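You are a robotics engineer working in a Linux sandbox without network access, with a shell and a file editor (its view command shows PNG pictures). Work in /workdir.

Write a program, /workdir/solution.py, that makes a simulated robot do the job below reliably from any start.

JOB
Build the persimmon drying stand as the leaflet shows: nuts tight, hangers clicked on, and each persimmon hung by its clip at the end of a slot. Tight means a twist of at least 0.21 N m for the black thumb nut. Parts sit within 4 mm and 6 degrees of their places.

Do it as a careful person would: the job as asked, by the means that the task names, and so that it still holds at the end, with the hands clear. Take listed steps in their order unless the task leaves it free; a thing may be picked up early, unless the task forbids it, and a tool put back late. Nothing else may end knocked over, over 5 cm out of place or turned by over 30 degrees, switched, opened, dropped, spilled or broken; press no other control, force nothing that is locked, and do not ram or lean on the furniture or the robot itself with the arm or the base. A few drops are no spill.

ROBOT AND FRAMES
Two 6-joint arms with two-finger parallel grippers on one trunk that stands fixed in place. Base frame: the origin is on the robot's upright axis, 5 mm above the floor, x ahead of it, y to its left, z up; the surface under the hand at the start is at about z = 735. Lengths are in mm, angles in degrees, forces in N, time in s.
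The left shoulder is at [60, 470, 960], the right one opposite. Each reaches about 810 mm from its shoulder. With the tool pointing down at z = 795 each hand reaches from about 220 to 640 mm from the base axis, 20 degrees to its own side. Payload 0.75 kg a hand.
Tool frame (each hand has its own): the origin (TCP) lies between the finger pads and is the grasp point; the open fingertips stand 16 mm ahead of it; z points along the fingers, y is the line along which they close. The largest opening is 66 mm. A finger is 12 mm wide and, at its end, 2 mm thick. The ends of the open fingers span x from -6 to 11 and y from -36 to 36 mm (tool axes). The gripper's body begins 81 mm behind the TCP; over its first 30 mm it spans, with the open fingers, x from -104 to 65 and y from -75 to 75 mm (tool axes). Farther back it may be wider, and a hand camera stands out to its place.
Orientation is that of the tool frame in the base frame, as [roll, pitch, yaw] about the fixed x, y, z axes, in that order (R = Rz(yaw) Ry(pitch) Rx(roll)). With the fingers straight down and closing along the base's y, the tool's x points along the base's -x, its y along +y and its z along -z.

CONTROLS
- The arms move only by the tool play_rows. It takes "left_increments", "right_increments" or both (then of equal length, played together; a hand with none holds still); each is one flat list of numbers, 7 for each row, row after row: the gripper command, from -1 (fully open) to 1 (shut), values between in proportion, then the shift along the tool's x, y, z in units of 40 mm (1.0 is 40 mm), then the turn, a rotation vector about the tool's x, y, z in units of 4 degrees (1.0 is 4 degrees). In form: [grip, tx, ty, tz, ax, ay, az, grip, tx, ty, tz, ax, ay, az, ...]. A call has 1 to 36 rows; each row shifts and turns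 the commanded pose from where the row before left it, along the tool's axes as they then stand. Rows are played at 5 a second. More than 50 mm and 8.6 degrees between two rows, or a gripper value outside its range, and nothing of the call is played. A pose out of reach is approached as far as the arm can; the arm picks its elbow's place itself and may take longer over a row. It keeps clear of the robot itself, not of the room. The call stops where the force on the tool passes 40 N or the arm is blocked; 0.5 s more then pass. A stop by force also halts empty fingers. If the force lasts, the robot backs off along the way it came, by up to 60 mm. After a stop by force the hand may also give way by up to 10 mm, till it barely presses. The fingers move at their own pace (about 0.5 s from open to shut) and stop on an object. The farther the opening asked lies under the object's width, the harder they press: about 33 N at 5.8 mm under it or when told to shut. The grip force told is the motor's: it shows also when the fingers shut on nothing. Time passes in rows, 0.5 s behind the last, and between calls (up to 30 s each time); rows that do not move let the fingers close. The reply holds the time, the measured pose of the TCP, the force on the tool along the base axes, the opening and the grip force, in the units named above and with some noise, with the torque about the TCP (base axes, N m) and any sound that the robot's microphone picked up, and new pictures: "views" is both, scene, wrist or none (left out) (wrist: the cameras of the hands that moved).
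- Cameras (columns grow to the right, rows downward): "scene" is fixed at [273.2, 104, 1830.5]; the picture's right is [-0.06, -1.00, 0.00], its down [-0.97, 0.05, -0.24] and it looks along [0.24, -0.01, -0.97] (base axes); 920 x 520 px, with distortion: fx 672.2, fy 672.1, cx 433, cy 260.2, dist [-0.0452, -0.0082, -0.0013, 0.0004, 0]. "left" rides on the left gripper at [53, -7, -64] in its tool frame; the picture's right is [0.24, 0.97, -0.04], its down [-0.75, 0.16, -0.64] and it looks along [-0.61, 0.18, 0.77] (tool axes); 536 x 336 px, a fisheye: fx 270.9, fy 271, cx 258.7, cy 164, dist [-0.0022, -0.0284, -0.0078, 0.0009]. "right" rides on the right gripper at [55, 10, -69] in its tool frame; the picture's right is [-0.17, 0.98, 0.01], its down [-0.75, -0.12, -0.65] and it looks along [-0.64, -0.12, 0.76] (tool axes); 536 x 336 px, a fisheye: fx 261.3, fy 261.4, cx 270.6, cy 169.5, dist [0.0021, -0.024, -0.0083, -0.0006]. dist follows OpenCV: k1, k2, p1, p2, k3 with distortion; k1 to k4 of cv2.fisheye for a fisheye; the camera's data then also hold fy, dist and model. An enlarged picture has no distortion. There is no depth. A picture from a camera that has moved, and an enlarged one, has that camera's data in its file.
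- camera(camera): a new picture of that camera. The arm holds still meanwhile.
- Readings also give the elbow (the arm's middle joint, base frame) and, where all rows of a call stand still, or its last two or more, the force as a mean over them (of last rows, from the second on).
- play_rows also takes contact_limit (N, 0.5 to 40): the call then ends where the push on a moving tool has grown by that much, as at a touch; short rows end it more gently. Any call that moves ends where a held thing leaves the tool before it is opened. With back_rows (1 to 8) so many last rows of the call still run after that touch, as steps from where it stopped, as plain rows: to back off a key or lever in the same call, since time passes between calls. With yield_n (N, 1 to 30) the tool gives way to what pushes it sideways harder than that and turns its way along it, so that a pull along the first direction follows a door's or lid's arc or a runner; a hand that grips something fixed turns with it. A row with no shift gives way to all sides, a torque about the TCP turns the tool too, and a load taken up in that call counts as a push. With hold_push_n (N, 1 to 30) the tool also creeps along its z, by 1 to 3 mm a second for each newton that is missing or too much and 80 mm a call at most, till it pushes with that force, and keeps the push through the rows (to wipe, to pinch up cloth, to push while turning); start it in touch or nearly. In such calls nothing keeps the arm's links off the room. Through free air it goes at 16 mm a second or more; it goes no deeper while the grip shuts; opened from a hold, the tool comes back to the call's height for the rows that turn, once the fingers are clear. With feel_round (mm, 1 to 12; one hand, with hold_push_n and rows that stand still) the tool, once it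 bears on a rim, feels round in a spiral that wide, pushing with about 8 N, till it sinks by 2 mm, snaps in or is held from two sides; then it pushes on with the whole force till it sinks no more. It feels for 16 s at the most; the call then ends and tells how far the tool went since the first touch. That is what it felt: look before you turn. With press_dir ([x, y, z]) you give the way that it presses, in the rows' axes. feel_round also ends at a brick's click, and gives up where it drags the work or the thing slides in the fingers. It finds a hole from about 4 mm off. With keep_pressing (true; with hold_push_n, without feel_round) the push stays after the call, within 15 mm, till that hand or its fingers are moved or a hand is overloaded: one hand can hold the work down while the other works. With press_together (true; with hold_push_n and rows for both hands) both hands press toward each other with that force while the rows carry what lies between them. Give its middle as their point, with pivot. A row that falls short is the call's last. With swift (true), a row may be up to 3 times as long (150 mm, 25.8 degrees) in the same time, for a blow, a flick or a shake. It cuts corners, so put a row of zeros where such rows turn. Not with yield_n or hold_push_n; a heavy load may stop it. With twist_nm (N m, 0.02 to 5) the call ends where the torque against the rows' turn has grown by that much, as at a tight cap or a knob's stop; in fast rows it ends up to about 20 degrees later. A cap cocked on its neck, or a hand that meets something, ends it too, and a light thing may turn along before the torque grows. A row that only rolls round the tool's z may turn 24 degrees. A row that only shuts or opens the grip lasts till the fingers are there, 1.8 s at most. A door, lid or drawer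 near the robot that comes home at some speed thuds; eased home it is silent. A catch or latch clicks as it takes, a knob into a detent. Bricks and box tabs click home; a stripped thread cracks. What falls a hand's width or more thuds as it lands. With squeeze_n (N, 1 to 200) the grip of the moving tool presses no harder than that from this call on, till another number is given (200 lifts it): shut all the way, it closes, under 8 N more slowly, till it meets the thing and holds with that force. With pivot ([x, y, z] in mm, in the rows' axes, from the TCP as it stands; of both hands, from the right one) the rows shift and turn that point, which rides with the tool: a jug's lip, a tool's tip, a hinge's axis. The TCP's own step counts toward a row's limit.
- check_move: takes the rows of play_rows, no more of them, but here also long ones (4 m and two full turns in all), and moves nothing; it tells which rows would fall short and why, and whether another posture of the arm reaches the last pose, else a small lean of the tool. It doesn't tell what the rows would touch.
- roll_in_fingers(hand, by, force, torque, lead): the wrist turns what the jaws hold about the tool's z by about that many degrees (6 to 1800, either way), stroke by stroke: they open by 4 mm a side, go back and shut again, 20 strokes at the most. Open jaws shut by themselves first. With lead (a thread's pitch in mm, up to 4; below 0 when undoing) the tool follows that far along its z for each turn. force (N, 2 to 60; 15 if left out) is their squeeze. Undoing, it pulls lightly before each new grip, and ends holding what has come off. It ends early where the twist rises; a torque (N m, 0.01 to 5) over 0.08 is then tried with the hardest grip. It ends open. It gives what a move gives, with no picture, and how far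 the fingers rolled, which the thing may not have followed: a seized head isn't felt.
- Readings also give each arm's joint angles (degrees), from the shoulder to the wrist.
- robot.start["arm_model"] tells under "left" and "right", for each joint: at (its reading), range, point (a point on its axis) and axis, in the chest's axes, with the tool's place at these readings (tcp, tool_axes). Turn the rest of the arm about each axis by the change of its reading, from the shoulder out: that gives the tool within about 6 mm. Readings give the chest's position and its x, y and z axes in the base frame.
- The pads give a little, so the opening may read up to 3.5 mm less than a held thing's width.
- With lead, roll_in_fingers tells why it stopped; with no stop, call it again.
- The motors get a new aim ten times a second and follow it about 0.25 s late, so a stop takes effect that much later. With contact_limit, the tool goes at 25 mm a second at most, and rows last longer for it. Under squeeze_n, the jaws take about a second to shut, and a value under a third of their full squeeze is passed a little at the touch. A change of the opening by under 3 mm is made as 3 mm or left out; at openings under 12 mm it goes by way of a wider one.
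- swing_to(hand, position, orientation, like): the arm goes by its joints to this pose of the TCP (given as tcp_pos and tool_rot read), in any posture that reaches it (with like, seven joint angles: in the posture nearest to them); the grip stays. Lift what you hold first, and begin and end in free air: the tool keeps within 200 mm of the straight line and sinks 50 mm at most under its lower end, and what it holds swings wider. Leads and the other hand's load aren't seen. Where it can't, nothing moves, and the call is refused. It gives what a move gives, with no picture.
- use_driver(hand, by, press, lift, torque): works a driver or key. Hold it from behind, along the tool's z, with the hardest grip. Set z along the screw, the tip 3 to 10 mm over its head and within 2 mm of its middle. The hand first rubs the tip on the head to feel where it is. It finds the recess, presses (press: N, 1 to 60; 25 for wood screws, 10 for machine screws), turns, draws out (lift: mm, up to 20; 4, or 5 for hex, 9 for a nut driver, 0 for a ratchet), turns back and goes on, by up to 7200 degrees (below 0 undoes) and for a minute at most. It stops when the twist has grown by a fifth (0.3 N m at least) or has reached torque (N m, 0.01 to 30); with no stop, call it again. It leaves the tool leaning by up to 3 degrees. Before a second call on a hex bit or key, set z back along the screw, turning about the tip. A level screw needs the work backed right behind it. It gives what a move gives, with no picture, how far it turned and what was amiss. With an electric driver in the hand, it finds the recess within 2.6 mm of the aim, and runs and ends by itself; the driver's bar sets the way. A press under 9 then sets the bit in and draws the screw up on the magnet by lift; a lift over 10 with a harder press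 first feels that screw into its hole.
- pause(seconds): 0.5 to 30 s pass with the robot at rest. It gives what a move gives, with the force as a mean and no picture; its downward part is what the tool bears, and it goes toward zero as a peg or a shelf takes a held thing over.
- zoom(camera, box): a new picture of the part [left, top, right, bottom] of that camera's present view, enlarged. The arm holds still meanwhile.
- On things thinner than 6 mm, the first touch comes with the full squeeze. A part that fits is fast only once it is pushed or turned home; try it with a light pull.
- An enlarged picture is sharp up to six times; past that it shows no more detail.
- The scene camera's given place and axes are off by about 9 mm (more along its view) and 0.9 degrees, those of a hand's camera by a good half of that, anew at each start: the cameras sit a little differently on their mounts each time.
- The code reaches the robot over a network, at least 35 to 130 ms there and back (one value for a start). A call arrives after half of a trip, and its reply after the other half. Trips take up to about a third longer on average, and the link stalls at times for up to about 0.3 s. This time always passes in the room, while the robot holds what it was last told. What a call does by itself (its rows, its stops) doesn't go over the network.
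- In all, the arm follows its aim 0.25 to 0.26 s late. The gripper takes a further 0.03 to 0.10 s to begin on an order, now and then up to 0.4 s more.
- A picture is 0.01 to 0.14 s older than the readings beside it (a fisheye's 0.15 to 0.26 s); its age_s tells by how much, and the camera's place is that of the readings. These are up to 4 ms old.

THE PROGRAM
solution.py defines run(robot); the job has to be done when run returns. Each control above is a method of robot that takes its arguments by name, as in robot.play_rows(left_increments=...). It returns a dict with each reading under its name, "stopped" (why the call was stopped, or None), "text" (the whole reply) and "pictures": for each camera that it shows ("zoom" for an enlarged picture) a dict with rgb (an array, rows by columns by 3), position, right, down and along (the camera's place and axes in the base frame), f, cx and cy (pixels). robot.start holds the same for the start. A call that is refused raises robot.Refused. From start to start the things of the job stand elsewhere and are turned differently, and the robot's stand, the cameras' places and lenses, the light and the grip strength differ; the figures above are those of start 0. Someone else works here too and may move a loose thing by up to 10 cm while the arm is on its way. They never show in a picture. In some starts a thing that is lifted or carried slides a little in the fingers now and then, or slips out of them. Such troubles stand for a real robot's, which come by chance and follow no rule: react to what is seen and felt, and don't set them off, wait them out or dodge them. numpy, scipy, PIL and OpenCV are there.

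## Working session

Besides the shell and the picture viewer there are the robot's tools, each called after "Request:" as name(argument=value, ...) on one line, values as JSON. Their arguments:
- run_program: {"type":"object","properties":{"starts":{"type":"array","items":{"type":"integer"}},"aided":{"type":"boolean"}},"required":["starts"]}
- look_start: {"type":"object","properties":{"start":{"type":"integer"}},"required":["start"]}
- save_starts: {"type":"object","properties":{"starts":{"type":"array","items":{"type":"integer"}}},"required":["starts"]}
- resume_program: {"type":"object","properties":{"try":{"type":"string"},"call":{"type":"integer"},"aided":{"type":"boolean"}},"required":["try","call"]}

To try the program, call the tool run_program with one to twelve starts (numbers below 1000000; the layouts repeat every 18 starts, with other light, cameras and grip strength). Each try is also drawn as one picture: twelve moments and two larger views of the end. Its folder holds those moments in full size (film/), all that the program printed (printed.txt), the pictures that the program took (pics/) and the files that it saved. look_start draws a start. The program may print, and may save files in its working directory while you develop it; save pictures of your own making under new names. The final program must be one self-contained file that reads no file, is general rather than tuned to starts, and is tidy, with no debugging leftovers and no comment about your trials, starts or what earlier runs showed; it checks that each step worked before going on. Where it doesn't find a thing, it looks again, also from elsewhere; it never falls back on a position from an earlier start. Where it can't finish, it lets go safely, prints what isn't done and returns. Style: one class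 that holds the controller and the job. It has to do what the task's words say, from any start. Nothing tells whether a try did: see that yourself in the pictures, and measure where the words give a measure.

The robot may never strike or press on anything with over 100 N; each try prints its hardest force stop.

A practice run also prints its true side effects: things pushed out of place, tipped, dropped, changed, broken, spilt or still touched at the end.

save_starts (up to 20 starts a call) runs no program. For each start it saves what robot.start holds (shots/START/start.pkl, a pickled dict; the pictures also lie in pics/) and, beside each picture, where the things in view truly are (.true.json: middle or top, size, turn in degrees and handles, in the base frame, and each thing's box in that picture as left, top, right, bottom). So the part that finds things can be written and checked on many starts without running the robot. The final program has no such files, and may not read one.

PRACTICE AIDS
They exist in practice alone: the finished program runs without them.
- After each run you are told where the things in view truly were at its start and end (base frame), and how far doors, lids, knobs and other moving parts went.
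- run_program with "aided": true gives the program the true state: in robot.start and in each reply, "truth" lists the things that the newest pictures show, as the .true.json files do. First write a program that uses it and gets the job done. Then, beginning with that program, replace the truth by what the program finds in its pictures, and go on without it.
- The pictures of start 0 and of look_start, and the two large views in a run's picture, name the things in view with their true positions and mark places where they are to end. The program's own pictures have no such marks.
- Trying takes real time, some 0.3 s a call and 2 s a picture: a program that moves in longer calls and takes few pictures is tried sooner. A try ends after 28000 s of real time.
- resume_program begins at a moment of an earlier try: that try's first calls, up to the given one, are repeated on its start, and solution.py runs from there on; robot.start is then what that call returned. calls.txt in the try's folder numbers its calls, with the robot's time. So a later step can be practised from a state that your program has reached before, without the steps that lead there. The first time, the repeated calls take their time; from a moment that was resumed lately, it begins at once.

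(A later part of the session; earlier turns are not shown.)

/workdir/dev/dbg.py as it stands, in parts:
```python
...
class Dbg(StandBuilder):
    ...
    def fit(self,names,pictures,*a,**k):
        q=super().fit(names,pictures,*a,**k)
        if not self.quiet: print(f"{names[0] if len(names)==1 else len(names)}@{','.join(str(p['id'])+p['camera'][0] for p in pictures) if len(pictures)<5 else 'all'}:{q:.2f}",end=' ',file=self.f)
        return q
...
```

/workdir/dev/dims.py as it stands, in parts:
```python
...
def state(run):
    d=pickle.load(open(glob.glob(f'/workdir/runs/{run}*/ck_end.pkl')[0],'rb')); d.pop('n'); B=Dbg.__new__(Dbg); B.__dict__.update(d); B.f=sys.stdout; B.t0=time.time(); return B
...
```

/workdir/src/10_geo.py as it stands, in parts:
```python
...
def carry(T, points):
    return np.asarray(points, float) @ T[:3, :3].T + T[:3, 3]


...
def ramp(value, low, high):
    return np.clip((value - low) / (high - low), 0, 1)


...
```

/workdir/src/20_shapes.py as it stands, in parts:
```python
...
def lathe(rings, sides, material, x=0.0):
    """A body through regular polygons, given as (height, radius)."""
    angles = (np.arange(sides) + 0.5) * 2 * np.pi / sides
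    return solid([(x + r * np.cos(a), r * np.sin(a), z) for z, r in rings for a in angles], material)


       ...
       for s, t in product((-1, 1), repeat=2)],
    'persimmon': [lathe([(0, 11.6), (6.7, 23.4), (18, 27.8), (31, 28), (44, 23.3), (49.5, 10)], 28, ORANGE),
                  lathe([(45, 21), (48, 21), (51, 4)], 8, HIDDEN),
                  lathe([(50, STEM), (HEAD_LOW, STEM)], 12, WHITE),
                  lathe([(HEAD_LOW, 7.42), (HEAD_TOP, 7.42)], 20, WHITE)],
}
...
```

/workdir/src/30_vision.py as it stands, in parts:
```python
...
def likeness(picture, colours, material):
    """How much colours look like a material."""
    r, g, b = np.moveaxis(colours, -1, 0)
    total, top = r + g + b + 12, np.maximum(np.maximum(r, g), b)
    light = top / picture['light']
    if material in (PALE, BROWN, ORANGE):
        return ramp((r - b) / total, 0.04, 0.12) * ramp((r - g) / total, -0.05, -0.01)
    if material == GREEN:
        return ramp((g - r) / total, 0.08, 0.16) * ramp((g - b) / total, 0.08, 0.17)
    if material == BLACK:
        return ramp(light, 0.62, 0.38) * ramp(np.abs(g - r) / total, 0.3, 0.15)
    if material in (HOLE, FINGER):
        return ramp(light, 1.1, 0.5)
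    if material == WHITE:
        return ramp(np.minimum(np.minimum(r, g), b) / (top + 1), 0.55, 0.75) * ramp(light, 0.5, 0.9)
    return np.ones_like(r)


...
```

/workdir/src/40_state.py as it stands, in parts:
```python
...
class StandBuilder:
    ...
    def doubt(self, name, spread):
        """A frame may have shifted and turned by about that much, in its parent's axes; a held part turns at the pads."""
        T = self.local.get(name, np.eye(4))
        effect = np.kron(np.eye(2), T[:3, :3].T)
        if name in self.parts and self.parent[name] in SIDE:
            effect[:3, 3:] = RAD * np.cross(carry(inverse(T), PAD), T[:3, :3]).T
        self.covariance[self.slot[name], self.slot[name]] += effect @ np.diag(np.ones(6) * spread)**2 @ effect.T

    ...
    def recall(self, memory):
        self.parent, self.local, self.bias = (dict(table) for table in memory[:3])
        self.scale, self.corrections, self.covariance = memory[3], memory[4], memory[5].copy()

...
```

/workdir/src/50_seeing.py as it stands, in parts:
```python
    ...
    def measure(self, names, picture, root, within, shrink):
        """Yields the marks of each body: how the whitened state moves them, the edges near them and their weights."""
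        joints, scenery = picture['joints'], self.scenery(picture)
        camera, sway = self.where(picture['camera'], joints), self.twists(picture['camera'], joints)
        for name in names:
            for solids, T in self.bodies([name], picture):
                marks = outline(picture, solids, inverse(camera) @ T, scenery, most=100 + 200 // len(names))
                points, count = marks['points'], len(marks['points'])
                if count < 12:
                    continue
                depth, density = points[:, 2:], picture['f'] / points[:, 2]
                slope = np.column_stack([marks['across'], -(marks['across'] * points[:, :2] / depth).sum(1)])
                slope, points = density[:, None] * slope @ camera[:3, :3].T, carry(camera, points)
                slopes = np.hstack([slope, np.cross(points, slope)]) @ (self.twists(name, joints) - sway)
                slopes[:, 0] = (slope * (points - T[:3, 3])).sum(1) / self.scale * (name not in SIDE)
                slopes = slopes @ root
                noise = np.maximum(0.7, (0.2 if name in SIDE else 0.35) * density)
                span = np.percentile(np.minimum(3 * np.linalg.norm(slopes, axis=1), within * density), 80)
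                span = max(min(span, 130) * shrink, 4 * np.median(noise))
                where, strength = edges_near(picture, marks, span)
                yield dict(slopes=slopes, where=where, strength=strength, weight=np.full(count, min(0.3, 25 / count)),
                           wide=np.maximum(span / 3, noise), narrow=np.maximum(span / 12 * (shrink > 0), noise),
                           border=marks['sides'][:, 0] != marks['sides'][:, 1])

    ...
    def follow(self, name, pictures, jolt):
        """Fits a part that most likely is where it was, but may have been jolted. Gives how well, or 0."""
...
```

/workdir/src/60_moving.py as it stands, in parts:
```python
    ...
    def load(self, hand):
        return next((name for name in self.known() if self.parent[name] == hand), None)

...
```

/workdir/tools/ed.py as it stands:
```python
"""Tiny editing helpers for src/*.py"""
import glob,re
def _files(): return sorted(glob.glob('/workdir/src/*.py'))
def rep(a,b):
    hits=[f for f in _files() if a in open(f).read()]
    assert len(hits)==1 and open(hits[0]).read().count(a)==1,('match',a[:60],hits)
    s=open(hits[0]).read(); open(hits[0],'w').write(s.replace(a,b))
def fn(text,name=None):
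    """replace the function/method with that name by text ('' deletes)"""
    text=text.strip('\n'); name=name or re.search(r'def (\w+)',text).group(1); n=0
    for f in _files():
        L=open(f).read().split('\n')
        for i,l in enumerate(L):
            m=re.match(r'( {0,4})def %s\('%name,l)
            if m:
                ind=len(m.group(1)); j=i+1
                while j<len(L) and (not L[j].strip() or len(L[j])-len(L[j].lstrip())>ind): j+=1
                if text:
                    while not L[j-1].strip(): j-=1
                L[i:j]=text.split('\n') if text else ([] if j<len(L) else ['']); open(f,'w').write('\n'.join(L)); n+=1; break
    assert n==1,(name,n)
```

```bash
cd /workdir && cat dev/dbg.py dev/dims.py; cat tools/ov; ls runs | tail -5; ls dev tools; cat dev/kin.py
```

```text
"""Development wrapper: logging, truth comparison, overlays."""
import os
os.environ['OMP_NUM_THREADS']='1'; os.environ['OPENBLAS_NUM_THREADS']='1'
import glob, pickle, time, types, sys
from PIL import Image
core = types.ModuleType('core'); SRC=''.join(open(f).read() for f in sorted(glob.glob('/workdir/src/*.py')))
import linecache; linecache.cache['core.py']=(len(SRC),None,SRC.splitlines(True),'core.py')
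exec(compile(SRC,'core.py','exec'),core.__dict__); sys.modules['core']=core
from core import *
np.set_printoptions(precision=2, suppress=True, linewidth=220)
def truth_things(tr):
    out=[]
    for t in tr or []:
        k=t['name'].split()[-1]
        if k in COUNT: out.append((k,np.array(t['centre']),t['yaw']+(90 if k in('hanger','block') else 0),t['tilt']))
    return out
class Dbg(StandBuilder):
    draw=False; keep=False
    def __init__(self, robot, out='log.txt'):
        self.f=open(out,'w') if out else sys.stdout; self.pics=[]; self.t0=time.time(); self.count=0; self.truth=robot.start.get('truth'); self.quiet=0
        super().__init__(robot)
    def log(self,*a): print(f"[{time.time()-self.t0:4.0f} {self.reply['clock']:5.0f}]",*[round(float(x),2) if isinstance(x,(float,np.floating)) else x for x in a],file=self.f,flush=True)
    def overlay(self,p,names=None,fn=None,hands=False):
        im=p['rgb'].copy(); view=inverse(self.where(p['camera'],p['joints']))
        for n in names or self.known():
            m=outline(p,SHAPES[kind_of(n)],view@self.sized(self.where(n,p['joints'])),self.scenery(p),most=500,spacing=5)
            for u,v in np.round(m['pixels']).astype(int): im[v,u]=(255,0,255)
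        if hands:
            for solids,T in self.scenery(p)[len(self.known()):]:
                for s in solids:
                    for e in s['edges']:
                        P=carry(T,np.linspace(*s['corners'][e],20)); P=P[P[:,2]>5]
                        if len(P)>1: cv2.polylines(im,[np.round(project(p,P)).astype(np.int32)],False,(255,255,0))
        if p['camera']!='scene camera': im=im[::-1,::-1]
        if fn: Image.fromarray(im).save(fn)
        return im
    def compare(self,names=None):
        th=truth_things(self.truth); out=[]
        for n in names or self.parts:
            if n not in self.parent: out.append((n,None)); continue
            k=kind_of(n); S=SKINS[k]; c=self.point(n,(S.min(0)+S.max(0))/2); T=self.where(n)
            c2=[t for t in th if t[0]==k]
            if not c2: continue
            t=min(c2,key=lambda t:np.linalg.norm(t[1]-c))
            out.append((n,np.r_[c-t[1],wrap(yaw_of(T)-t[2],PERIOD[k]) if k!='persimmon' else 0,tilt_of(T)-t[3]]))
        return out
    def snap(self,*a,**k):
        r=super().snap(*a,**k)
        for p in r:
            p['id']=self.count; self.count+=1
            if self.keep: self.pics.append(p)
        return r
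    def fit(self,names,pictures,*a,**k):
        q=super().fit(names,pictures,*a,**k)
        if not self.quiet: print(f"{names[0] if len(names)==1 else len(names)}@{','.join(str(p['id'])+p['camera'][0] for p in pictures) if len(pictures)<5 else 'all'}:{q:.2f}",end=' ',file=self.f)
        return q
    def search(self,names,pictures,*a,**k):
        t=time.time(); r=super().search(names,pictures,*a,**k)
        if not self.quiet: self.log('search',names[0],r,time.time()-t)
        return r
    def save(self,fn='data.pkl'):
        pickle.dump(dict(start=self.robot.start,pics=[{k:v for k,v in p.items() if k!='blurred'} for p in self.pics],memory=self.remember()),open(fn,'wb'))
"""Fit shape parameters to look pictures."""
from dbg import *
from scipy.optimize import least_squares
def state(run):
    d=pickle.load(open(glob.glob(f'/workdir/runs/{run}*/ck_end.pkl')[0],'rb')); d.pop('n'); B=Dbg.__new__(Dbg); B.__dict__.update(d); B.f=sys.stdout; B.t0=time.time(); return B
def views(run,ids,name=None):
    B=state(run); out=[]
    for i in ids:
        mem,names,pics=pickle.load(open(glob.glob(f'/workdir/runs/{run}*/lk_{i:03d}.pkl')[0],'rb')); B.recall(mem); B.quiet=1; n=name or names[0]
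        B.fit([n],pics,least=0.2)
        for p in pics: out.append((p,inverse(B.where(p['camera'],p['joints']))@B.where(n,p['joints']),[b for b,k in zip(B.scenery(p),B.known()+[0]*20) if k!=n],B.scale))
    return out
def fitdims(make,P,groups,free=None,spans=(3,2,1.2,.8,.6,.6),prior=1.5):
    """groups: list of (views, pose sigma); one shared pose correction per group, and a small one per view"""
    P=dict(P); keys=free or list(P); V=[(g,v) for g,(vs,_) in enumerate(groups) for v in vs]; k=len(keys); x0=np.r_[[P[a] for a in keys],np.zeros(6*len(groups)+3*len(V))]; x=x0.copy()
    sig=np.r_[[prior]*k,np.concatenate([np.ones(6)*s for _,s in groups]),[.3]*(3*len(V))]
    def T_of(x,i):
        g,(p,T,_,s)=V[i]; d=x[k+6*g:k+6*g+6]; e=x[k+6*len(groups)+3*i:][:3]; return T@pose(d[:3]+e,turn(d[3:])*s)
    def corners(x): return np.concatenate([s['corners'] for s in make(**{**P,**dict(zip(keys,x))})])
    for span in spans:
        S=make(**{**P,**dict(zip(keys,x))}); C=corners(x); off=np.cumsum([0]+[len(s['corners']) for s in S]); E=np.concatenate([s['edges']+o for s,o in zip(S,off)])
        dC=np.array([(corners(x+.01*np.eye(len(x))[j])-C)/.01 for j in range(k)]); xa=x.copy(); M=[]
        for i,(g,(p,_,rest,_)) in enumerate(V):
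            T=T_of(x,i); m=outline(p,S,T,rest+[(S,T)],most=500,spacing=4); L=carry(np.linalg.inv(T),m['points']); a,b=C[E[:,0]],C[E[:,1]]
            t=np.clip(((L[:,None]-a)*(b-a)).sum(2)/((b-a)**2).sum(1),0,1); e=np.linalg.norm(L[:,None]-a-t[...,None]*(b-a),axis=2).argmin(1); t=t[np.arange(len(e)),e]
            den=p['f']/m['points'][:,2]; w,st=edges_near(p,m,span*np.median(den)); st=st*np.exp(-2*(w/den[:,None]/span)**2); j=st.argmax(1); r=np.arange(len(j))
            M.append((E[e],t[:,None],m['pixels']+w[r,j][:,None]*m['across'],m['across']*(np.sqrt(st[r,j])/den)[:,None]))
        def res(x):
            Cx=C+np.tensordot(x[:k]-xa[:k],dC,1)
            return np.concatenate([((project(V[i][1][0],carry(T_of(x,i),Cx[e[:,0]]*(1-t)+Cx[e[:,1]]*t))-px)*ac).sum(1)/span*3 for i,(e,t,px,ac) in enumerate(M)]+[(x-x0)/sig*.3]*10)
        x=least_squares(res,x,loss='cauchy',max_nfev=12).x
    print({a:round(float(v),2) for a,v in zip(keys,x)}); print(x[k:k+6*len(groups)].reshape(-1,6))
    S=make(**{**P,**dict(zip(keys,x))}); ims=[]
    for i,(g,(p,_,rest,_)) in enumerate(V):
        im=p['rgb'].copy(); T=T_of(x,i)
        for u,v in np.round(outline(p,S,T,rest+[(S,T)],most=900,spacing=5)['pixels']).astype(int): im[v,u]=(255,0,255)
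        ims.append(im[::-1,::-1])
    return ims
def sheet(ims,cols,w):
    M=Image.new('RGB',(cols*w,-(-len(ims)//cols)*w))
    for i,m in enumerate(ims): M.paste(Image.fromarray(m).resize((w,w*m.shape[0]//m.shape[1]),Image.LANCZOS),(i%cols*w,i//cols*w))
    M.save('/workdir/tmp/a.jpg',quality=90)
#!/bin/bash
# ov RUN cols width id...
r=$(ls -d /workdir/runs/$1* | head -1); c=$2; w=$3; shift 3; fs=""; for i in "$@"; do fs="$fs $r/ov_$(printf %03d $i).jpg"; done; python3 /workdir/tools/mont.py /workdir/tmp/a.jpg $c $w $fs
027_start0
028_start0
029_start0
030_start0
031_start0
dev:
__pycache__
arm0.py
dbg.py
dims.py
drive.py
fitdev.py
geo.py
kin.py
plot.py
replay.py
t1.py
t10.py
t11.py
t12.py
t13.py
t14.py
t15.py
t16.py
t17.py
t18.py
t19.py
t2.py
t20.py
t21.py
t22.py
t23.py
t24.py
t3.py
t4.py
t5.py
t6.py
t7.py
t8.py
t9.py
vis.py

tools:
ed.py
last
mont.py
ov
"""Kinematic dry run of the plans on all layouts, from truth."""
from dbg import *
import json,re
def load(st):
    S=pickle.load(open(f'/workdir/shots/{st}/start.pkl','rb')); th={}
    for k in (st,st+18,st+36,st+54):
        for f in glob.glob(f'/workdir/shots/{k}/pics/*.true.json'):
            for t in json.load(open(f))['things']: 
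                if all(np.linalg.norm(np.subtract(t['centre'],o['centre']))>15 for o in th.values()): th[len(th)]=t
    return S,list(th.values())
class Kin(Dbg):
    def __init__(s,st):
        S,tr=load(st); super().__init__(types.SimpleNamespace(start=S),None)
        so=[t for t in tr if 'sole' in t['name']][0]; s.scale=so['size'][0]/330; s.put('table',None,flat_pose(0,0,so['foot_top_z'][0])); s.notes=[]
        for k,c,yaw,_ in truth_things(tr):
            n=[n for n in s.parts if kind_of(n)==k and n not in s.parent][0]; s.put(n,'table',flat_pose(*c[:2],26*s.scale*(k=='post'),yaw))
        if 'block' not in s.parent:
            a,b=(s.where(n)[:3,3] for n in s.known('post')); s.put('block','table',flat_pose(*(a+b)[:2]/2,0,np.degrees(np.arctan2(*(b-a)[1::-1]))))
        s.face('sole',90)
    def carry_over(s,name,plan,entry):
        hand,grip,width,end=plan; q0=s.angles(hand,s.where(name)@grip); q1=s.angles(hand,end)
        s.notes.append(f"{name[:2]}{hand[0].upper()}{180-tilt_of(end):.0f}({q0[2]:.0f},{q0[4]:.0f}>{q1[2]:.0f},{q1[4]:.0f})")
        s.put(name,'table',inverse(s.where('table'))@end@inverse(grip)); s.last=name
        if np.allclose(entry,LIFT): raise StopIteration
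        return hand
    def set_down(s,name,places,parent='table',**k):
        try: return super().set_down(name,places,parent,**k)
        except StopIteration: s.notes[-1]='*'+s.notes[-1]; s.put(name,parent,inverse(s.where(parent))@s.where(name)); return True
    def get(s,kind,goal,entry,**k):
        try: s.fetch(kind,goal,entry,**k)
        except RuntimeError as e:
            s.last=[n for n in s.known(kind) if n not in s.fitted.values()][0]; s.notes.append(f'FAIL {s.last} {s.where(s.last)[:2,3]}'); s.put(s.last,'table',inverse(s.where('table'))@goal)
        s.fitted[s.last]=s.last
if __name__=='__main__':
  for st in map(int,sys.argv[1:]):
    t=time.time(); B=Kin(st); way=B.towing_way()
    try: B.clear_way(way)
    except RuntimeError as e: B.notes.append('FAIL '+str(e))
    for h in SIDE:
        P=B.towing_poses(h,way); B.notes.append(f"tow{180-tilt_of(P[0]):.0f}/{strain(B.angles(h,np.array(P))).max():.1f}/{min(B.room(B.obstacles(['sole','beam']),carry(T,PALM_SKIN)) for T in P):.0f}")
    B.put('sole','table',inverse(B.where('table'))@way[-1]); B.notes.append(f'y{way[-1][1,3]:.0f}')
    B.within_reach('nut',B.seat('sole',SPAN,0,SOLE_TOP+POST_TOP+BEAM_TOP),30*UP,True)
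    for s in (-1,1): B.get('post',B.seat('sole',s*SPAN,0,SOLE_TOP),41*UP)
    B.get('beam',B.seat('sole',0,0,SOLE_TOP+POST_TOP),50*UP); B.face('beam',90)
    for s in (-1,1): B.get('nut',B.seat('beam',s*SPAN,0,BEAM_TOP),30*UP,straight=True)
    for k in (1,0,-1): B.get('hanger',B.seat('beam',k*PITCH,0,NOTCH_FLOOR-PLATE_LOW,90),35*UP)
    for s in (-1,1):
        for k in (-1,0,1): B.get('persimmon',B.seat('beam',k*PITCH,s*49,NOTCH_FLOOR+4-HEAD_LOW+4),-s*45*X)
    print(st,round(time.time()-t),*[n if st==0 or n[0] in '*Fty' or n[:2]=='po' else n.split('(')[0] for n in B.notes])
```

```bash
cd /workdir && cat runs/031_start0/log.txt | cut -c1-200 | head -70; ls shots | tr '\n' ' '
```

```text
[   1  1183] PICK persimmon 2 left lean 40 w 15.76
[   4  1190]     r [148.2 -257.0 1034.2] lag [0.17 -0.91 -0.41 -0.24 0.54 0.34] F [3 6 1] o 42.1 
[   5  1191]     l [177.9 43.0 939.1] lag [0.01 0.22 -1.33 0.59 0.33 -0.48] F [1 9 -2] o 32.1 
[   8  1197]     l [309.0 269.0 857.9] lag [0.12 -0.22 0.30 -0.40 -0.59 -0.05] F [3 -1 3] o 32.1 
persimmon 2@158l:0.85 [   9  1197] look persimmon 2 d[0.2 -0.1 0.7]0.2 e[5.5 -1.1 1.9 0.0 0.1]
[  10  1200]     l [284.0 255.5 825.1] lag [-0.18 -0.24 0.46 -0.64 -0.66 0.18] F [3 -0 3] o 32.1 
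[  11  1201]     l [279.8 254.1 821.9] lag [-0.05 -0.20 0.53 -0.92 -0.80 0.16] F [2 -0 2] o 32.1 
[  11  1202]     l [278.7 253.5 820.1] lag [0.16 -0.27 0.33 -0.77 -0.57 -0.14] F [2 -2 3] o 32.1 
[  11  1202]     l [281.1 252.1 821.1] lag [0.17 -0.27 -0.67 -0.57 0.02 -0.21] F [-7 3 1] o 32.1 
[  12  1203]     l [278.0 253.8 820.4] lag [0.14 -0.30 0.20 -0.09 0.01 -0.32] F [2 -2 2] o 32.1 
[  12  1204]     l [281.1 253.1 821.4] lag [0.11 -0.27 -0.67 -0.22 0.02 -0.39] F [-7 2 2] o 32.1 
[  13  1205]     l [278.8 254.4 820.7] lag [-0.18 -0.22 0.21 -0.28 0.04 -0.48] F [2 -1 2] o 32.1 
[  13  1206]     l [280.4 253.4 821.5] lag [-0.23 -0.32 -0.58 -0.37 -0.23 -0.54] F [-5 3 1] o 32.1 
[  13  1206]     l [279.3 253.2 821.3] lag [-0.14 -0.28 0.48 -0.44 -0.67 -0.48] F [2 -0 3] o 32.1 
[  13  1206] settle 8 [-4.7 -2.1 -4.1] [0.1 0.2 -0.3] 0.32
[  15  1209]     l [278.6 253.0 820.5] lag [-0.07 -0.32 0.32 -0.34 -0.48 -0.41] F [-1 -0 2] o 14.3 
[  17  1212]     l [279.0 253.6 855.2] lag [-0.06 -2.04 -0.72 -0.23 0.23 -0.50] F [-0 0 -7] o 14.3 
persimmon 2@159l:0.67 persimmon 2@159l:0.00 [  18  1212] look persimmon 2 d[-0.8 -0.1 0.7]0.9 e[4.5 -0.7 -0.4 0.0 1.2]
[  18  1212] held 14.3 [-0.2 -0.7 0.5] [-0.1 -1.0 -0.2]
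[  31  1223]     l [473.9 -58.6 945.6] lag [-0.07 -2.61 0.31 0.14 -0.98 -0.42] F [10 -11 0] o 14.3 
[  33  1225]     r [147.9 -257.5 1034.6] lag [0.12 -0.76 -0.46 -0.13 0.55 0.18] F [4 7 1] o 65.9 
[  36  1229]     r [447.2 -248.2 958.4] lag [0.07 -0.04 -1.08 0.36 0.04 0.17] F [-8 -2 -1] o 65.9 
persimmon 2@160l,161r:0.63 persimmon 2@160l,161r:0.00 hanger 1@160l,161r:0.79 [  38  1229] look persimmon 2 d[-0.0 0.4 0.0]0.5 e[3.7 -1.6 0.2 0.0 1.3] hanger 1 d[0.0 0.0 0.0]0.1 e[2.2 1.0 0.1 -0.5 0.1
[  40  1232]     l [439.5 -57.9 911.0] lag [0.07 -3.03 0.00 -0.39 -0.80 0.39] F [11 -10 -3] o 14.3 
persimmon 2@162l,163r:0.56 persimmon 2@162l,163r:0.00 hanger 1@162l,163r:0.55 [  42  1232] look persimmon 2 d[0.2 0.9 0.5]1.0 e[3.0 -1.0 -0.2 0.0 1.3] hanger 1 d[-0.1 -0.1 0.1]0.1 e[2.7 0.1 0.2 -0.6 0
[  43  1233]     l [435.1 -59.8 916.1] lag [-0.00 -2.94 -0.36 0.68 -0.33 -1.02] F [11 -12 -3] o 14.3 
[  43  1234]     l [433.5 -59.7 915.1] lag [-0.04 -3.24 -0.06 0.28 -0.40 -0.59] F [8 -9 -4] o 14.3 
[  44  1235]     l [431.3 -60.5 918.0] lag [-0.02 -3.25 0.14 0.27 -0.48 -0.50] F [10 -12 -3] o 14.3 
[  45  1236]     l [429.0 -58.8 917.1] lag [-0.03 -2.99 -0.30 0.38 -0.48 -0.72] F [12 -12 -2] o 14.3 
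[  45  1236] creep 4 [-0.7 -1.0 0.0] 0.7
persimmon 2@164l,165r:0.55 persimmon 2@164l,165r:0.00 hanger 1@164l,165r:0.00 [  47  1236] look persimmon 2 d[0.0 -0.0 -0.1]0.1 e[2.7 -0.8 0.4 0.0 -0.6]
[  48  1237]     l [425.2 -60.8 918.5] lag [0.09 -2.98 -0.07 0.09 -0.54 -0.54] F [10 -12 -2] o 14.3 
[  49  1238]     l [422.3 -59.3 916.9] lag [0.00 -2.91 -0.28 0.22 -0.44 -1.01] F [10 -13 -2] o 14.3 
[  50  1239]     l [419.7 -59.1 916.7] lag [-0.02 -2.74 -0.72 0.20 0.11 -1.02] F [10 -12 -2] o 14.3 
[  51  1239]     l [416.5 -59.8 916.6] lag [-0.11 -2.98 -0.26 0.33 -0.49 -0.77] F [7 -7 -5] o 14.3 
[  51  1240]     l [412.6 -60.2 917.7] lag [0.06 -2.86 -0.30 -0.01 -0.55 -0.31] F [10 -12 -3] o 14.3 
[  52  1241]     l [412.0 -60.2 918.3] lag [0.07 -2.81 -0.25 -0.40 -0.45 0.18] F [10 -12 -2] o 14.3 
[  53  1242]     l [411.0 -59.7 917.3] lag [0.09 -2.78 -0.26 -0.46 -0.52 0.29] F [10 -11 -3] o 14.3 
[  53  1242] creep 7 [-0.7 -0.0 -0.3] 0.48
persimmon 2@166l,167r:0.51 persimmon 2@166l,167r:0.00 hanger 1@166l,167r:0.52 [  55  1242] look persimmon 2 d[-0.2 0.0 0.2]0.2 e[2.9 -1.3 0.3 0.0 -0.8] hanger 1 d[-0.0 -0.0 0.0]0.0 e[2.7 -0.1 0.3 -0.7
[  56  1243]     l [407.3 -60.7 915.4] lag [0.11 -2.74 -0.53 0.25 -0.22 -0.56] F [10 -12 -3] o 14.3 
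[  57  1244]     l [407.4 -59.8 915.0] lag [-0.04 -2.86 -0.40 0.76 -0.25 -1.03] F [10 -12 -3] o 14.3 
[  57  1245]     l [406.0 -59.3 915.0] lag [-0.08 -2.81 -0.53 0.81 -0.28 -0.94] F [9 -9 -3] o 14.3 
[  58  1246]     l [405.2 -59.8 915.4] lag [-0.05 -2.86 -0.34 0.49 -0.53 -0.79] F [9 -10 -2] o 14.3 
[  59  1247]     l [404.9 -60.5 916.2] lag [0.03 -2.85 -0.23 -0.18 -0.46 -0.38] F [11 -11 -3] o 14.3 
[  59  1247] creep 5 [-0.6 0.6 -0.8] 0.2
[  61  1248]     l [404.6 -59.6 914.1] lag [-0.02 -0.03 -0.29 0.09 -0.34 -0.41] F [3 -2 5] o 14.3 
[  63  1248]     l [405.3 -60.1 913.6] lag [0.03 0.08 -0.24 -0.20 -0.11 -0.09] F [4 -2 6] o 14.3 
[  64  1249]     l [405.3 -60.1 913.6] lag [0.02 0.11 -0.38 -0.03 0.06 -0.25] F [1 1 6] o 14.3 
[  66  1250]     l [405.6 -60.2 913.5] lag [0.02 -0.13 -0.21 0.03 -0.33 -0.24] F [3 -1 5] o 14.3 
[  66  1250] push 4 1.18 [-1.3 0.3 -1.1]
[  68  1251]     l [405.3 -60.3 913.1] lag [0.04 -0.12 -0.35 0.18 -0.12 -0.38] F [2 -2 3] o 30.5 
[  69  1254]     l [393.7 -30.2 953.7] lag [0.26 -2.41 -0.19 0.29 -0.27 -0.41] F [6 -8 -2] o 30.5 
persimmon 2@168l,169r:0.69 hanger 1@168l,169r:0.72 [  71  1254] look persimmon 2 d[-1.3 -0.2 0.2]0.5 e[3.0 -1.6 0.5 0.0 0.3] hanger 1 d[-0.0 0.0 -0.0]0.0 e[1.9 -0.5 0.3 -0.6 0.2]
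[  71  1254] CK fruit-11 814
[  72  1254] PICK persimmon 4 left lean 25 w 15.76
persimmon 4@170l:0.85 [  79  1266] look persimmon 4 d[0.2 0.1 0.3]0.1 e[5.0 -2.3 1.6 0.0 0.1]
[  82  1273] settle 5 [-2.7 -1.9 -5.7] [-0.1 0.6 -0.4] 0.61
persimmon 4@171l:0.55 persimmon 4@171l:0.00 [  87  1278] look persimmon 4 d[-0.5 -1.4 0.9]1.0 e[5.7 -2.0 -0.6 0.0 0.7]
[  87  1278] held 14.3 [-1.0 0.1 0.8] [1.4 0.1 1.0]
persimmon 4@172l,173r:0.50 persimmon 4@172l,173r:0.00 hanger 2@172l,173r:0.80 [  97  1288] look persimmon 4 d[0.0 0.1 0.4]0.5 e[4.3 -2.6 0.8 0.0 1.2] hanger 2 d[0.1 -0.1 0.0]0.2 e[3.1 -1.7 0.2 -0.2 0.
persimmon 4@174l,175r:0.63 persimmon 4@174l,175r:0.00 hanger 2@174l,175r:0.74 [ 101  1291] look persimmon 4 d[-0.2 2.1 0.4]1.3 e[3.0 -2.6 0.0 0.0 -0.1] hanger 2 d[0.0 0.0 -0.0]0.0 e[3.2 -1.6 0.2 -0.2 
[ 105  1296] creep 6 [-0.3 0.1 -0.5] 0.96
persimmon 4@176l,177r:0.62 persimmon 4@176l,177r:0.00 hanger 2@176l,177r:0.60 [ 107  1296] look persimmon 4 d[0.2 0.5 -0.2]0.4 e[2.7 -2.3 0.2 0.0 -0.1] hanger 2 d[0.0 -0.0 0.0]0.0 e[3.2 -1.5 0.2 -0.2 
[ 114  1304] creep 8 [0.2 0.6 -0.4] 0.51
persimmon 4@178l,179r:0.60 persimmon 4@178l,179r:0.00 hanger 2@178l,179r:0.67 [ 116  1304] look persimmon 4 d[-0.1 0.1 0.4]0.1 e[3.7 -2.4 0.3 0.0 -0.5] hanger 2 d[0.0 -0.0 -0.0]0.0 e[4.2 -1.5 0.2 -0.3
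[ 120  1307] creep 4 [-0.7 -0.0 0.6] 0.37
[ 128  1311] push 5 -1.05 [-3.4 0.9 1.8]
persimmon 4@180l,181r:0.74 hanger 2@180l,181r:0.80 [ 134  1315] look persimmon 4 d[-3.4 0.8 3.2]1.2 e[3.2 -1.4 0.5 0.0 -0.5] hanger 2 d[-0.0 -0.1 0.0]0.0 e[2.6 -1.4 0.2 -0.3 -0.8]
[ 134  1315] CK fruit01 866
0 1 10 11 12 13 14 15 16 17 18 19 2 20 21 3 32 33 36 4 5 50 51 6 68 7 8 9 
```

```bash
cd /workdir && tools/ov 031 3 520 171 172 173 176 177 195 && echo ok
```

```text
ok
```

View /workdir/tmp/a.jpg

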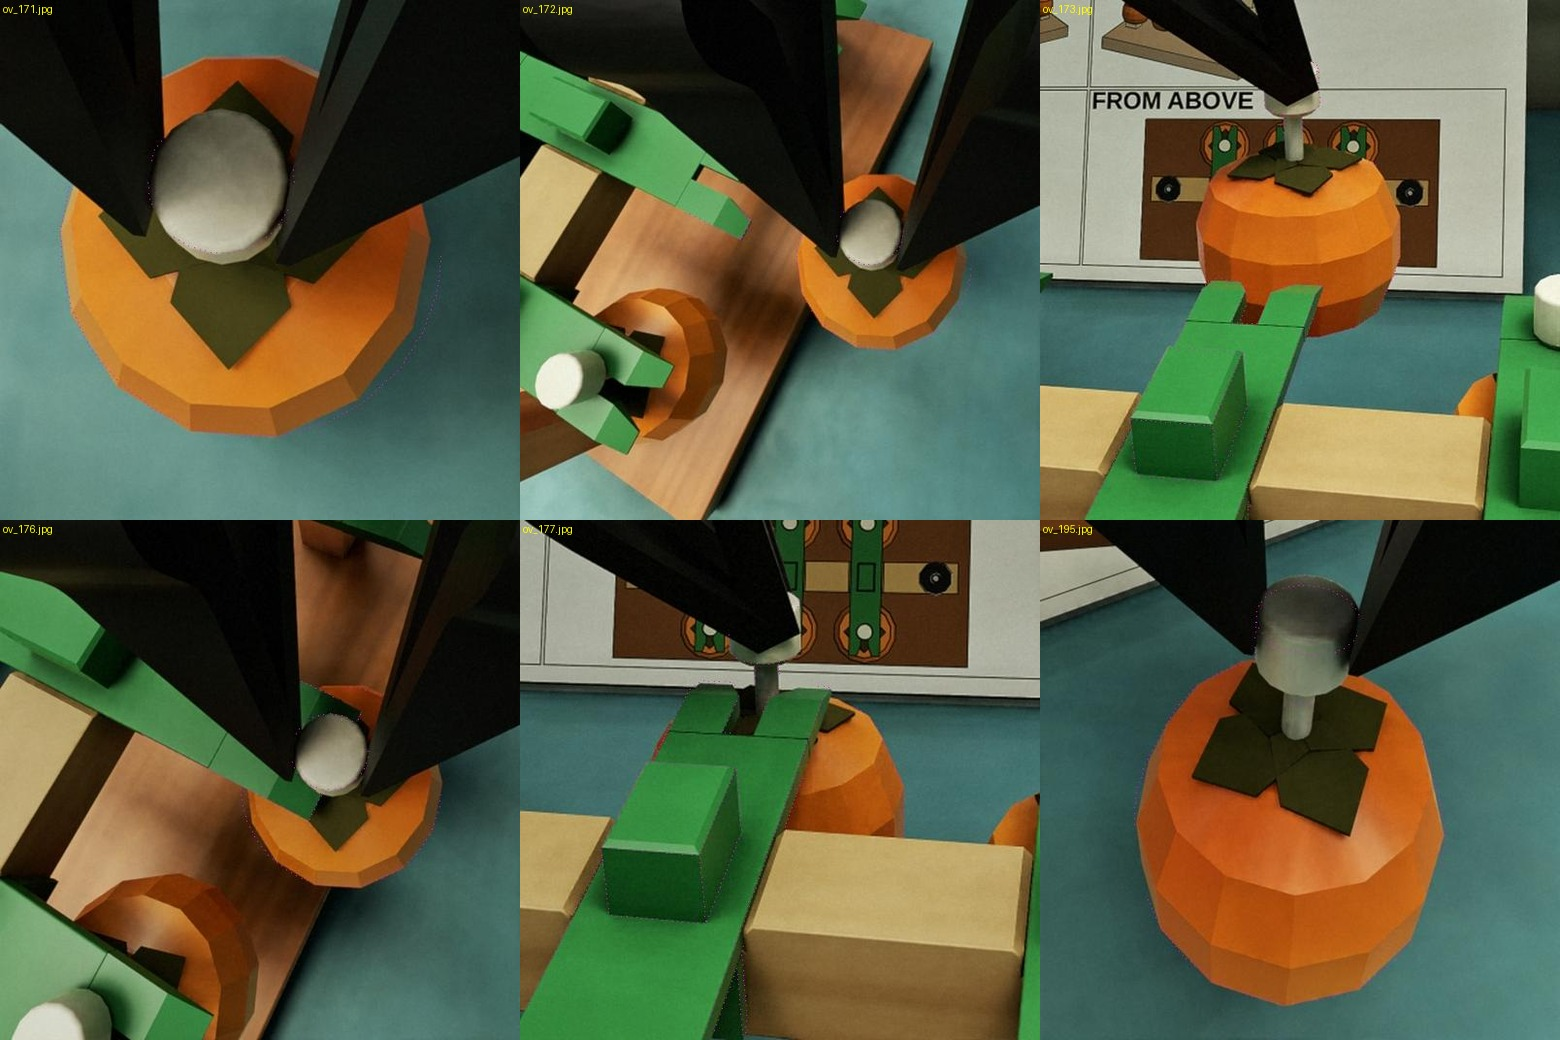

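```bash
cd /workdir && cat > dev/t25.py <<'E'
from dims import *
B=state('031'); B.quiet=1
qs=[]
for f in sorted(glob.glob('/workdir/runs/031*/lk_*.pkl')):
    mem,names,pics=pickle.load(open(f,'rb')); B.recall(mem); n=names[0]
    if 'pers' not in n: continue
    L=B.local[n]
    if len(sys.argv)>1 and B.parent[n] in SIDE: B.doubt(n,[0,0,0,1.5,1,1.5])
    q=B.follow(n,pics,SLIP) if B.parent[n] in SIDE else B.fit([n],pics)
    h=np.array([0,0,70*B.scale])
    print(f[-7:-4],B.parent[n][:1],f'{q:.2f}',(carry(B.local[n],h)-carry(L,h)).round(1),f'{gap(L,B.local[n])[1]:.1f}',*[f'{B.fit([m],pics,least=.2):.2f}' for m in names[1:]],end=' | ' if B.parent[n][0]!='h' else '\n'); qs.append(q)
print(np.mean(qs))
E
cd dev && python3 t25.py; cd .. && python3 - <<'E'
import sys; sys.path.insert(0,'tools')
from ed import *
rep("noise = np.maximum(0.7, (0.2 if name in SIDE else 0.35) * density)",
"""faceted = (marks['sides'] == ORANGE).any(1) & (marks['sides'] != WHITE).all(1)
                noise = np.maximum(0.7, (0.2 if name in SIDE else 0.35 + 0.45 * faceted) * density)""")
rep("ramp(np.minimum(np.minimum(r, g), b) / (top + 1), 0.55, 0.75) * ramp(light, 0.5, 0.9)","ramp(np.minimum(np.minimum(r, g), b) / (top + 1), 0.55, 0.75) * ramp(light, 0.2, 0.6)")
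rep("lathe([(0, 11.6), (6.7, 23.4), (18, 27.8), (31, 28), (44, 23.3), (49.5, 10)], 28, ORANGE)","lathe([(0, 11.6), (6.3, 23.1), (17.6, 27.7), (31, 27.9), (43.8, 23.4), (49.5, 10)], 28, ORANGE)")
rep("lathe([(HEAD_LOW, 7.42), (HEAD_TOP, 7.42)], 20, WHITE)","lathe([(HEAD_LOW, 7.42), (HEAD_TOP - 1, 7.42), (HEAD_TOP + 0.3, 6.2)], 20, WHITE)")
E
cd dev && python3 t25.py; python3 t25.py 1
```

```text
158 t 0.77 [0.4 0.2 0.8] 0.3 | 159 l 0.66 [-0.8 -0.2  1.5] 0.3 | 160 l 0.59 [-0.4  0.2 -0.3] 0.7 0.80 | 162 l 0.54 [-0.6  0.1 -0.2] 0.8 0.60 | 164 l 0.54 [-0.2  0.1 -0.3] 0.4 0.62 | 166 l 0.51 [-0.3  0.   0. ] 0.2 0.60 | 168 h 0.67 [-0.2 -0.4  0. ] 0.4 0.64
170 t 0.86 [0.1 0.3 0.3] 0.3 | 171 l 0.56 [-2.   0.4  2.9] 0.4 | 172 l 0.50 [ 0.1  0.2 -0. ] 0.5 0.80 | 174 l 0.58 [0.  0.4 0.2] 1.3 0.74 | 176 l 0.58 [ 0.1  0.  -0.3] 0.3 0.65 | 178 l 0.59 [-0.2 -0.   0.5] 0.1 0.71 | 180 h 0.73 [-0.5  0.4  2.4] 1.1 0.72
182 t 0.87 [0.1 0.8 0.2] 0.5 | 183 l 0.61 [-3.1  0.4  6.4] 1.5 | 184 l 0.00 [0. 0. 0.] 0.0 0.76 | 186 l 0.00 [0. 0. 0.] 0.0 0.74 | 188 l 0.00 [0. 0. 0.] 0.0 0.74 | 190 l 0.00 [0. 0. 0.] 0.0 0.75 | 192 h 0.71 [0.8 0.4 6.5] 1.8 0.77
194 t 0.82 [0.3 0.5 0.3] 0.3 | 195 l 0.61 [-0.8  0.2  2.9] 0.3 | 196 l 0.00 [0. 0. 0.] 0.0 0.72 | 198 l 0.00 [0. 0. 0.] 0.0 0.76 | 200 l 0.00 [0. 0. 0.] 0.0 0.72 | 202 l 0.51 [ 0.3  0.2 -0.1] 0.7 0.61 | 204 h 0.63 [ 0.1 -0.9  3.8] 0.9 0.34
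206 t 0.84 [ 0.4 -0.3  0.2] 1.1 | 207 l 0.64 [-2.9  0.4  5.6] 2.0 | 208 l 0.62 [ 0.2  0.1 -0.6] 0.7 0.75 | 210 l 0.64 [-0.  -0.1  0.2] 0.9 0.78 | 212 l 0.61 [-0.2 -0.   0.3] 0.2 0.74 | 214 l 0.55 [ 0.2 -0.1 -0.1] 0.4 0.70 | 216 h 0.64 [-0.4 -1.4  5.1] 1.1 0.70
218 t 0.85 [ 0.7 -0.4  0.5] 1.5 | 219 l 0.64 [-1.4  0.1  3.7] 0.7 | 220 l 0.60 [ 0.  -0.1  0. ] 0.5 0.81 | 222 l 0.59 [-0.   0.1 -0.3] 0.5 0.83 | 224 l 0.54 [-0.   0.  -0.1] 0.1 0.82 | 226 l 0.53 [ 0.3  0.1 -0.5] 0.2 0.79 | 228 h 0.70 [ 0.1 -0.5  1.4] 0.7 0.81
0.5338224215831892
158 t 0.84 [-0.1  0.1  0.5] 0.1 | 159 l 0.81 [-0.6  0.1  1.4] 0.3 | 160 l 0.76 [-0.4  0.2 -0.2] 0.5 0.73 | 162 l 0.74 [-0.4  0.4 -0.3] 0.5 0.61 | 164 l 0.71 [ 0.1  0.2 -0.5] 0.5 0.63 | 166 l 0.66 [-0.1  0.  -0.1] 0.7 0.60 | 168 h 0.78 [-0.2 -0.6  0.3] 0.5 0.64
170 t 0.91 [0.  0.3 0.2] 0.2 | 171 l 0.77 [-1.1  0.3  1.3] 0.4 | 172 l 0.71 [-0.2  0.4  0.4] 0.5 0.80 | 174 l 0.77 [ 0.1  0.3 -0. ] 0.7 0.74 | 176 l 0.73 [ 0.1  0.  -0.3] 0.1 0.65 | 178 l 0.71 [-0.2 -0.1  0.3] 0.3 0.70 | 180 h 0.80 [-0.5  0.4  2.7] 0.9 0.72
182 t 0.93 [0.1 0.7 0.1] 0.2 | 183 l 0.74 [-0.8 -0.1  1.9] 0.4 | 184 l 0.58 [ 0.9 -0.1 -0.3] 0.9 0.77 | 186 l 0.60 [ 2.  -0.  -2.2] 1.7 0.74 | 188 l 0.52 [ 1.7 -0.1 -1.5] 1.3 0.74 | 190 l 0.55 [ 3.7 -0.1 -4.7] 2.9 0.78 | 192 h 0.81 [1.  0.4 6.7] 1.6 0.78
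194 t 0.91 [0.5 0.2 0.3] 0.9 | 195 l 0.81 [-0.6  0.1  1.8] 0.1 | 196 l 0.67 [-1.   0.3 -0.4] 1.3 0.73 | 198 l 0.70 [-1.2  0.1 -0.1] 1.5 0.77 | 200 l 0.70 [-1.3  0.2 -0. ] 1.6 0.73 | 202 l 0.63 [ 0.1  0.1 -0.3] 0.8 0.61 | 204 h 0.67 [ 0.1 -0.8  4.3] 0.9 0.35
206 t 0.93 [ 0.4 -0.2  0.1] 0.1 | 207 l 0.80 [-2.4  0.2  4.7] 1.6 | 208 l 0.75 [ 0.3  0.1 -1.3] 0.2 0.74 | 210 l 0.76 [ 0.  -0.1 -0.4] 0.4 0.79 | 212 l 0.72 [-0.2 -0.  -0.4] 0.2 0.75 | 214 l 0.70 [ 0.3 -0.1 -0.6] 0.4 0.70 | 216 h 0.78 [-0.3 -1.2  5.5] 1.0 0.71
218 t 0.90 [ 1.  -0.3  0.4] 1.1 | 219 l 0.80 [-0.7 -0.   1.9] 0.3 | 220 l 0.80 [ 0.1  0.1 -0.5] 0.2 0.82 | 222 l 0.79 [-0.1  0.2 -0.5] 0.2 0.83 | 224 l 0.72 [ 0.1 -0.1 -0.3] 0.3 0.81 | 226 l 0.72 [ 0.2  0.  -0.8] 0.3 0.79 | 228 h 0.78 [ 0.  -0.6  1.8] 0.8 0.81
0.7490433219632772
158 t 0.84 [-0.1  0.1  0.5] 0.1 | 159 l 0.81 [-0.6  0.1  1.4] 0.3 | 160 l 0.76 [-0.4  0.2 -0.2] 0.5 0.74 | 162 l 0.74 [-0.4  0.3 -0.3] 0.8 0.62 | 164 l 0.71 [ 0.1  0.2 -0.5] 0.7 0.63 | 166 l 0.66 [-0.1  0.  -0.1] 1.1 0.60 | 168 h 0.78 [-0.2 -0.6  0.3] 0.5 0.64
170 t 0.91 [0.  0.3 0.2] 0.2 | 171 l 0.78 [-1.1  0.4  1.3] 0.5 | 172 l 0.71 [-0.2  0.4  0.3] 1.0 0.81 | 174 l 0.77 [ 0.2  0.2 -0.1] 1.3 0.74 | 176 l 0.72 [ 0.1  0.  -0.3] 0.3 0.65 | 178 l 0.71 [-0.2 -0.1  0.3] 0.5 0.70 | 180 h 0.80 [-0.5  0.4  2.7] 0.9 0.72
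182 t 0.93 [0.1 0.7 0.1] 0.2 | 183 l 0.74 [-0.8 -0.1  1.9] 0.4 | 184 l 0.58 [ 0.9 -0.1 -0.3] 1.1 0.78 | 186 l 0.61 [ 2.  -0.  -2.3] 1.6 0.75 | 188 l 0.52 [ 1.7 -0.1 -1.5] 1.3 0.74 | 190 l 0.55 [ 3.7 -0.1 -4.7] 2.9 0.78 | 192 h 0.81 [1.  0.4 6.7] 1.6 0.78
194 t 0.91 [0.5 0.2 0.3] 0.9 | 195 l 0.81 [-0.6  0.1  1.8] 0.2 | 196 l 0.67 [-1.   0.3 -0.4] 1.3 0.73 | 198 l 0.71 [-1.2  0.1 -0.1] 1.7 0.77 | 200 l 0.70 [-1.3  0.2  0. ] 1.6 0.73 | 202 l 0.62 [-0.1  0.1 -0.4] 1.1 0.62 | 204 h 0.67 [ 0.1 -0.8  4.3] 0.9 0.35
206 t 0.93 [ 0.4 -0.2  0.1] 0.1 | 207 l 0.80 [-2.5  0.3  4.7] 1.6 | 208 l 0.74 [ 0.2  0.2 -1.3] 0.5 0.77 | 210 l 0.75 [ 0.1 -0.1 -0.4] 0.4 0.80 | 212 l 0.72 [-0.1 -0.  -0.5] 0.3 0.76 | 214 l 0.70 [ 0.3 -0.1 -0.6] 0.6 0.71 | 216 h 0.78 [-0.3 -1.2  5.5] 1.0 0.71
218 t 0.90 [ 1.  -0.3  0.4] 1.1 | 219 l 0.80 [-0.7  0.   1.9] 0.3 | 220 l 0.80 [ 0.1  0.1 -0.6] 0.5 0.82 | 222 l 0.79 [-0.1  0.2 -0.5] 0.3 0.83 | 224 l 0.73 [ 0.1 -0.  -0.3] 0.5 0.81 | 226 l 0.71 [ 0.2  0.  -0.8] 0.3 0.79 | 228 h 0.78 [ 0.  -0.6  1.8] 0.8 0.81
0.749017896595888
```

```bash
cd /workdir && python3 - <<'E'
import json,glob
for st in (0,1,2,18):
    for f in glob.glob(f'shots/{st}/pics/*scene*.true.json'):
        th=json.load(open(f))['things']
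        print(st,[t['size'] for t in th if 'pers' in t['name']], [t['size'] for t in th if 'sole' in t['name']])
print(th[0], [t['name'] for t in th])
E
grep -E "persimmon 6|persimmon 1|persimmon 3|persimmon 5|push|creep" runs/031_start0/log.txt | sed -n '9,45p' | sed 's/hanger [0-9] d.*//' | sed 's/persimmon/p/g' | cut -c1-170
```

```text
0 [[60.0, 60.0, 80.0], [60.0, 60.0, 80.0], [60.0, 60.0, 80.0], [60.0, 60.0, 80.0], [60.0, 60.0, 80.0], [60.0, 60.0, 80.0]] [[348.0, 169.0, 27.0]]
1 [[59.0, 59.0, 78.0], [59.0, 59.0, 78.0], [59.0, 59.0, 78.0], [59.0, 59.0, 78.0], [59.0, 59.0, 78.0], [59.0, 59.0, 78.0]] [[341.0, 165.0, 27.0]]
2 [[56.0, 56.0, 74.0], [56.0, 56.0, 74.0], [56.0, 56.0, 74.0], [56.0, 56.0, 74.0], [56.0, 56.0, 74.0], [56.0, 56.0, 74.0]] [[323.0, 157.0, 25.0]]
18 [[60.0, 60.0, 80.0], [60.0, 60.0, 80.0], [60.0, 60.0, 80.0], [60.0, 60.0, 80.0], [60.0, 60.0, 80.0], [60.0, 60.0, 80.0]] [[348.0, 169.0, 27.0]]
{'name': 'drying stand sole', 'centre': [538.0, 56.0, 749.0], 'size': [348.0, 169.0, 27.0], 'yaw': -84.0, 'tilt': 0, 'foot_top_z': [735.0, 763.0], 'box': [366, 202, 558, 343]} ['drying stand sole', 'notched beam', 'stand post', 'stand post', 'peeled persimmon', 'peeled persimmon', 'peeled persimmon', 'peeled persimmon', 'peeled persimmon', 'peeled persimmon', 'black thumb nut', 'black thumb nut', 'green fruit hanger', 'green fruit hanger', 'green fruit hanger', 'post block']
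[ 135  1315] PICK p 3 left lean 15 w 15.76
p 3@182l:0.86 [ 144  1333] look p 3 d[-0.3 0.7 0.2]0.1 e[5.5 -1.0 1.8 0.0 0.0]
p 3@183l:0.51 p 3@183l:0.65 [ 151  1342] look p 3 d[-0.8 0.3 7.0]2.6 e[6.6 -1.6 -5.9 0.0 2.4]
p 3@184l,185r:0.00 p 3@184l,185r:0.00 hanger 3@184l,185r:0.76 [ 170  1359] look 
p 3@186l,187r:0.00 p 3@186l,187r:0.00 hanger 3@186l,187r:0.75 [ 174  1362] look 
[ 178  1368] creep 6 [-0.4 -0.2 0.5] 0.7
p 3@188l,189r:0.00 p 3@188l,189r:0.00 hanger 3@188l,189r:0.74 [ 180  1368] look 
[ 187  1375] creep 8 [-0.4 -0.2 0.3] 0.53
p 3@190l,191r:0.00 p 3@190l,191r:0.00 hanger 3@190l,191r:0.76 [ 189  1375] look 
[ 192  1379] creep 4 [-0.4 -0.3 0.8] 0.56
[ 199  1382] push 4 -5.28 [-1.9 -0.0 5.4]
p 3@192l,193r:0.73 hanger 3@192l,193r:0.77 [ 205  1387] look p 3 d[-1.8 0.1 6.2]1.7 e[3.0 -1.7 0.6 0.0 0.2] 
[ 207  1387] PICK p 1 left lean 15 w 15.76
p 1@194l:0.85 [ 215  1402] look p 1 d[-0.1 0.6 0.3]0.8 e[5.3 -2.3 1.6 0.0 0.1]
p 1@195l:0.62 p 1@195l:0.00 [ 223  1411] look p 1 d[-1.1 0.6 3.2]1.3 e[6.1 -3.5 -2.3 0.0 1.1]
p 1@196l,197r:0.53 p 1@196l,197r:0.00 hanger 1@196l,197r:0.70 [ 245  1431] look p 1 d[-0.2 0.5 -0.1]0.6 e[3.4 0.5 -1.6 0.0 1.9] 
p 1@198l,199r:0.53 p 1@198l,199r:0.00 hanger 1@198l,199r:0.75 [ 249  1434] look p 1 d[-0.1 -0.3 0.3]0.4 e[2.3 0.4 -1.9 0.0 -1.5] 
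[ 255  1441] creep 7 [-0.5 0.7 -0.9] 0.97
p 1@200l,201r:0.52 p 1@200l,201r:0.00 hanger 1@200l,201r:0.69 [ 256  1441] look p 1 d[-0.0 -0.2 -0.0]0.2 e[2.0 -0.1 -1.1 0.0 0.2] 
[ 262  1448] creep 7 [0.3 0.1 -0.7] 0.84
p 1@202l,203r:0.52 p 1@202l,203r:0.00 hanger 1@202l,203r:0.59 [ 264  1448] look p 1 d[1.0 0.4 -0.2]0.4 e[3.3 0.6 -2.0 0.0 -1.6] 
[ 275  1453] creep 6 [0.5 -0.9 0.9] 0.32
[ 282  1457] push 4 -2.48 [2.9 -0.0 3.9]
p 1@204l,205r:0.65 hanger 1@204l,205r:0.00 [ 288  1461] look p 1 d[0.5 -0.7 4.2]0.7 e[2.4 -1.1 -0.3 0.0 0.1]
[ 290  1461] PICK p 5 left lean 5 w 15.76
p 5@206l:0.86 [ 299  1477] look p 5 d[0.1 0.0 0.3]0.9 e[6.1 -2.7 1.6 0.0 0.1]
p 5@207l:0.52 p 5@207l:0.64 [ 309  1491] look p 5 d[-0.8 -1.0 5.6]1.9 e[6.3 -1.0 -4.9 0.0 0.9]
p 5@208l,209r:0.62 p 5@208l,209r:0.00 hanger 2@208l,209r:0.75 [ 326  1508] look p 5 d[0.2 -0.0 -1.4]0.6 e[4.2 0.3 -1.2 0.0 1.1] 
p 5@210l,211r:0.66 p 5@210l,211r:0.00 hanger 2@210l,211r:0.77 [ 330  1510] look p 5 d[0.0 0.0 0.4]0.9 e[5.3 0.2 -0.8 0.0 -0.6] 
[ 333  1516] creep 6 [0.5 0.6 -0.8] 0.56
p 5@212l,213r:0.63 p 5@212l,213r:0.00 hanger 2@212l,213r:0.72 [ 335  1516] look p 5 d[-0.1 0.2 0.2]0.2 e[4.8 0.3 -0.7 0.0 -0.4] 
[ 344  1523] creep 8 [0.3 0.0 0.8] 0.36
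p 5@214l,215r:0.56 p 5@214l,215r:0.00 hanger 2@214l,215r:0.72 [ 346  1523] look p 5 d[0.1 0.3 -0.3]0.4 e[4.9 0.3 -0.8 0.0 -0.7] 
[ 353  1526] creep 3 [0.6 0.2 -0.7] 0.3
[ 359  1530] push 4 -1.16 [2.4 -1.5 3.6]
p 5@216l,217r:0.67 hanger 2@216l,217r:0.71 [ 366  1534] look p 5 d[-0.2 -1.9 5.0]0.9 e[4.7 -0.9 0.3 0.0 0.8] 
[ 367  1534] PICK p 6 left lean 5 w 15.76
```

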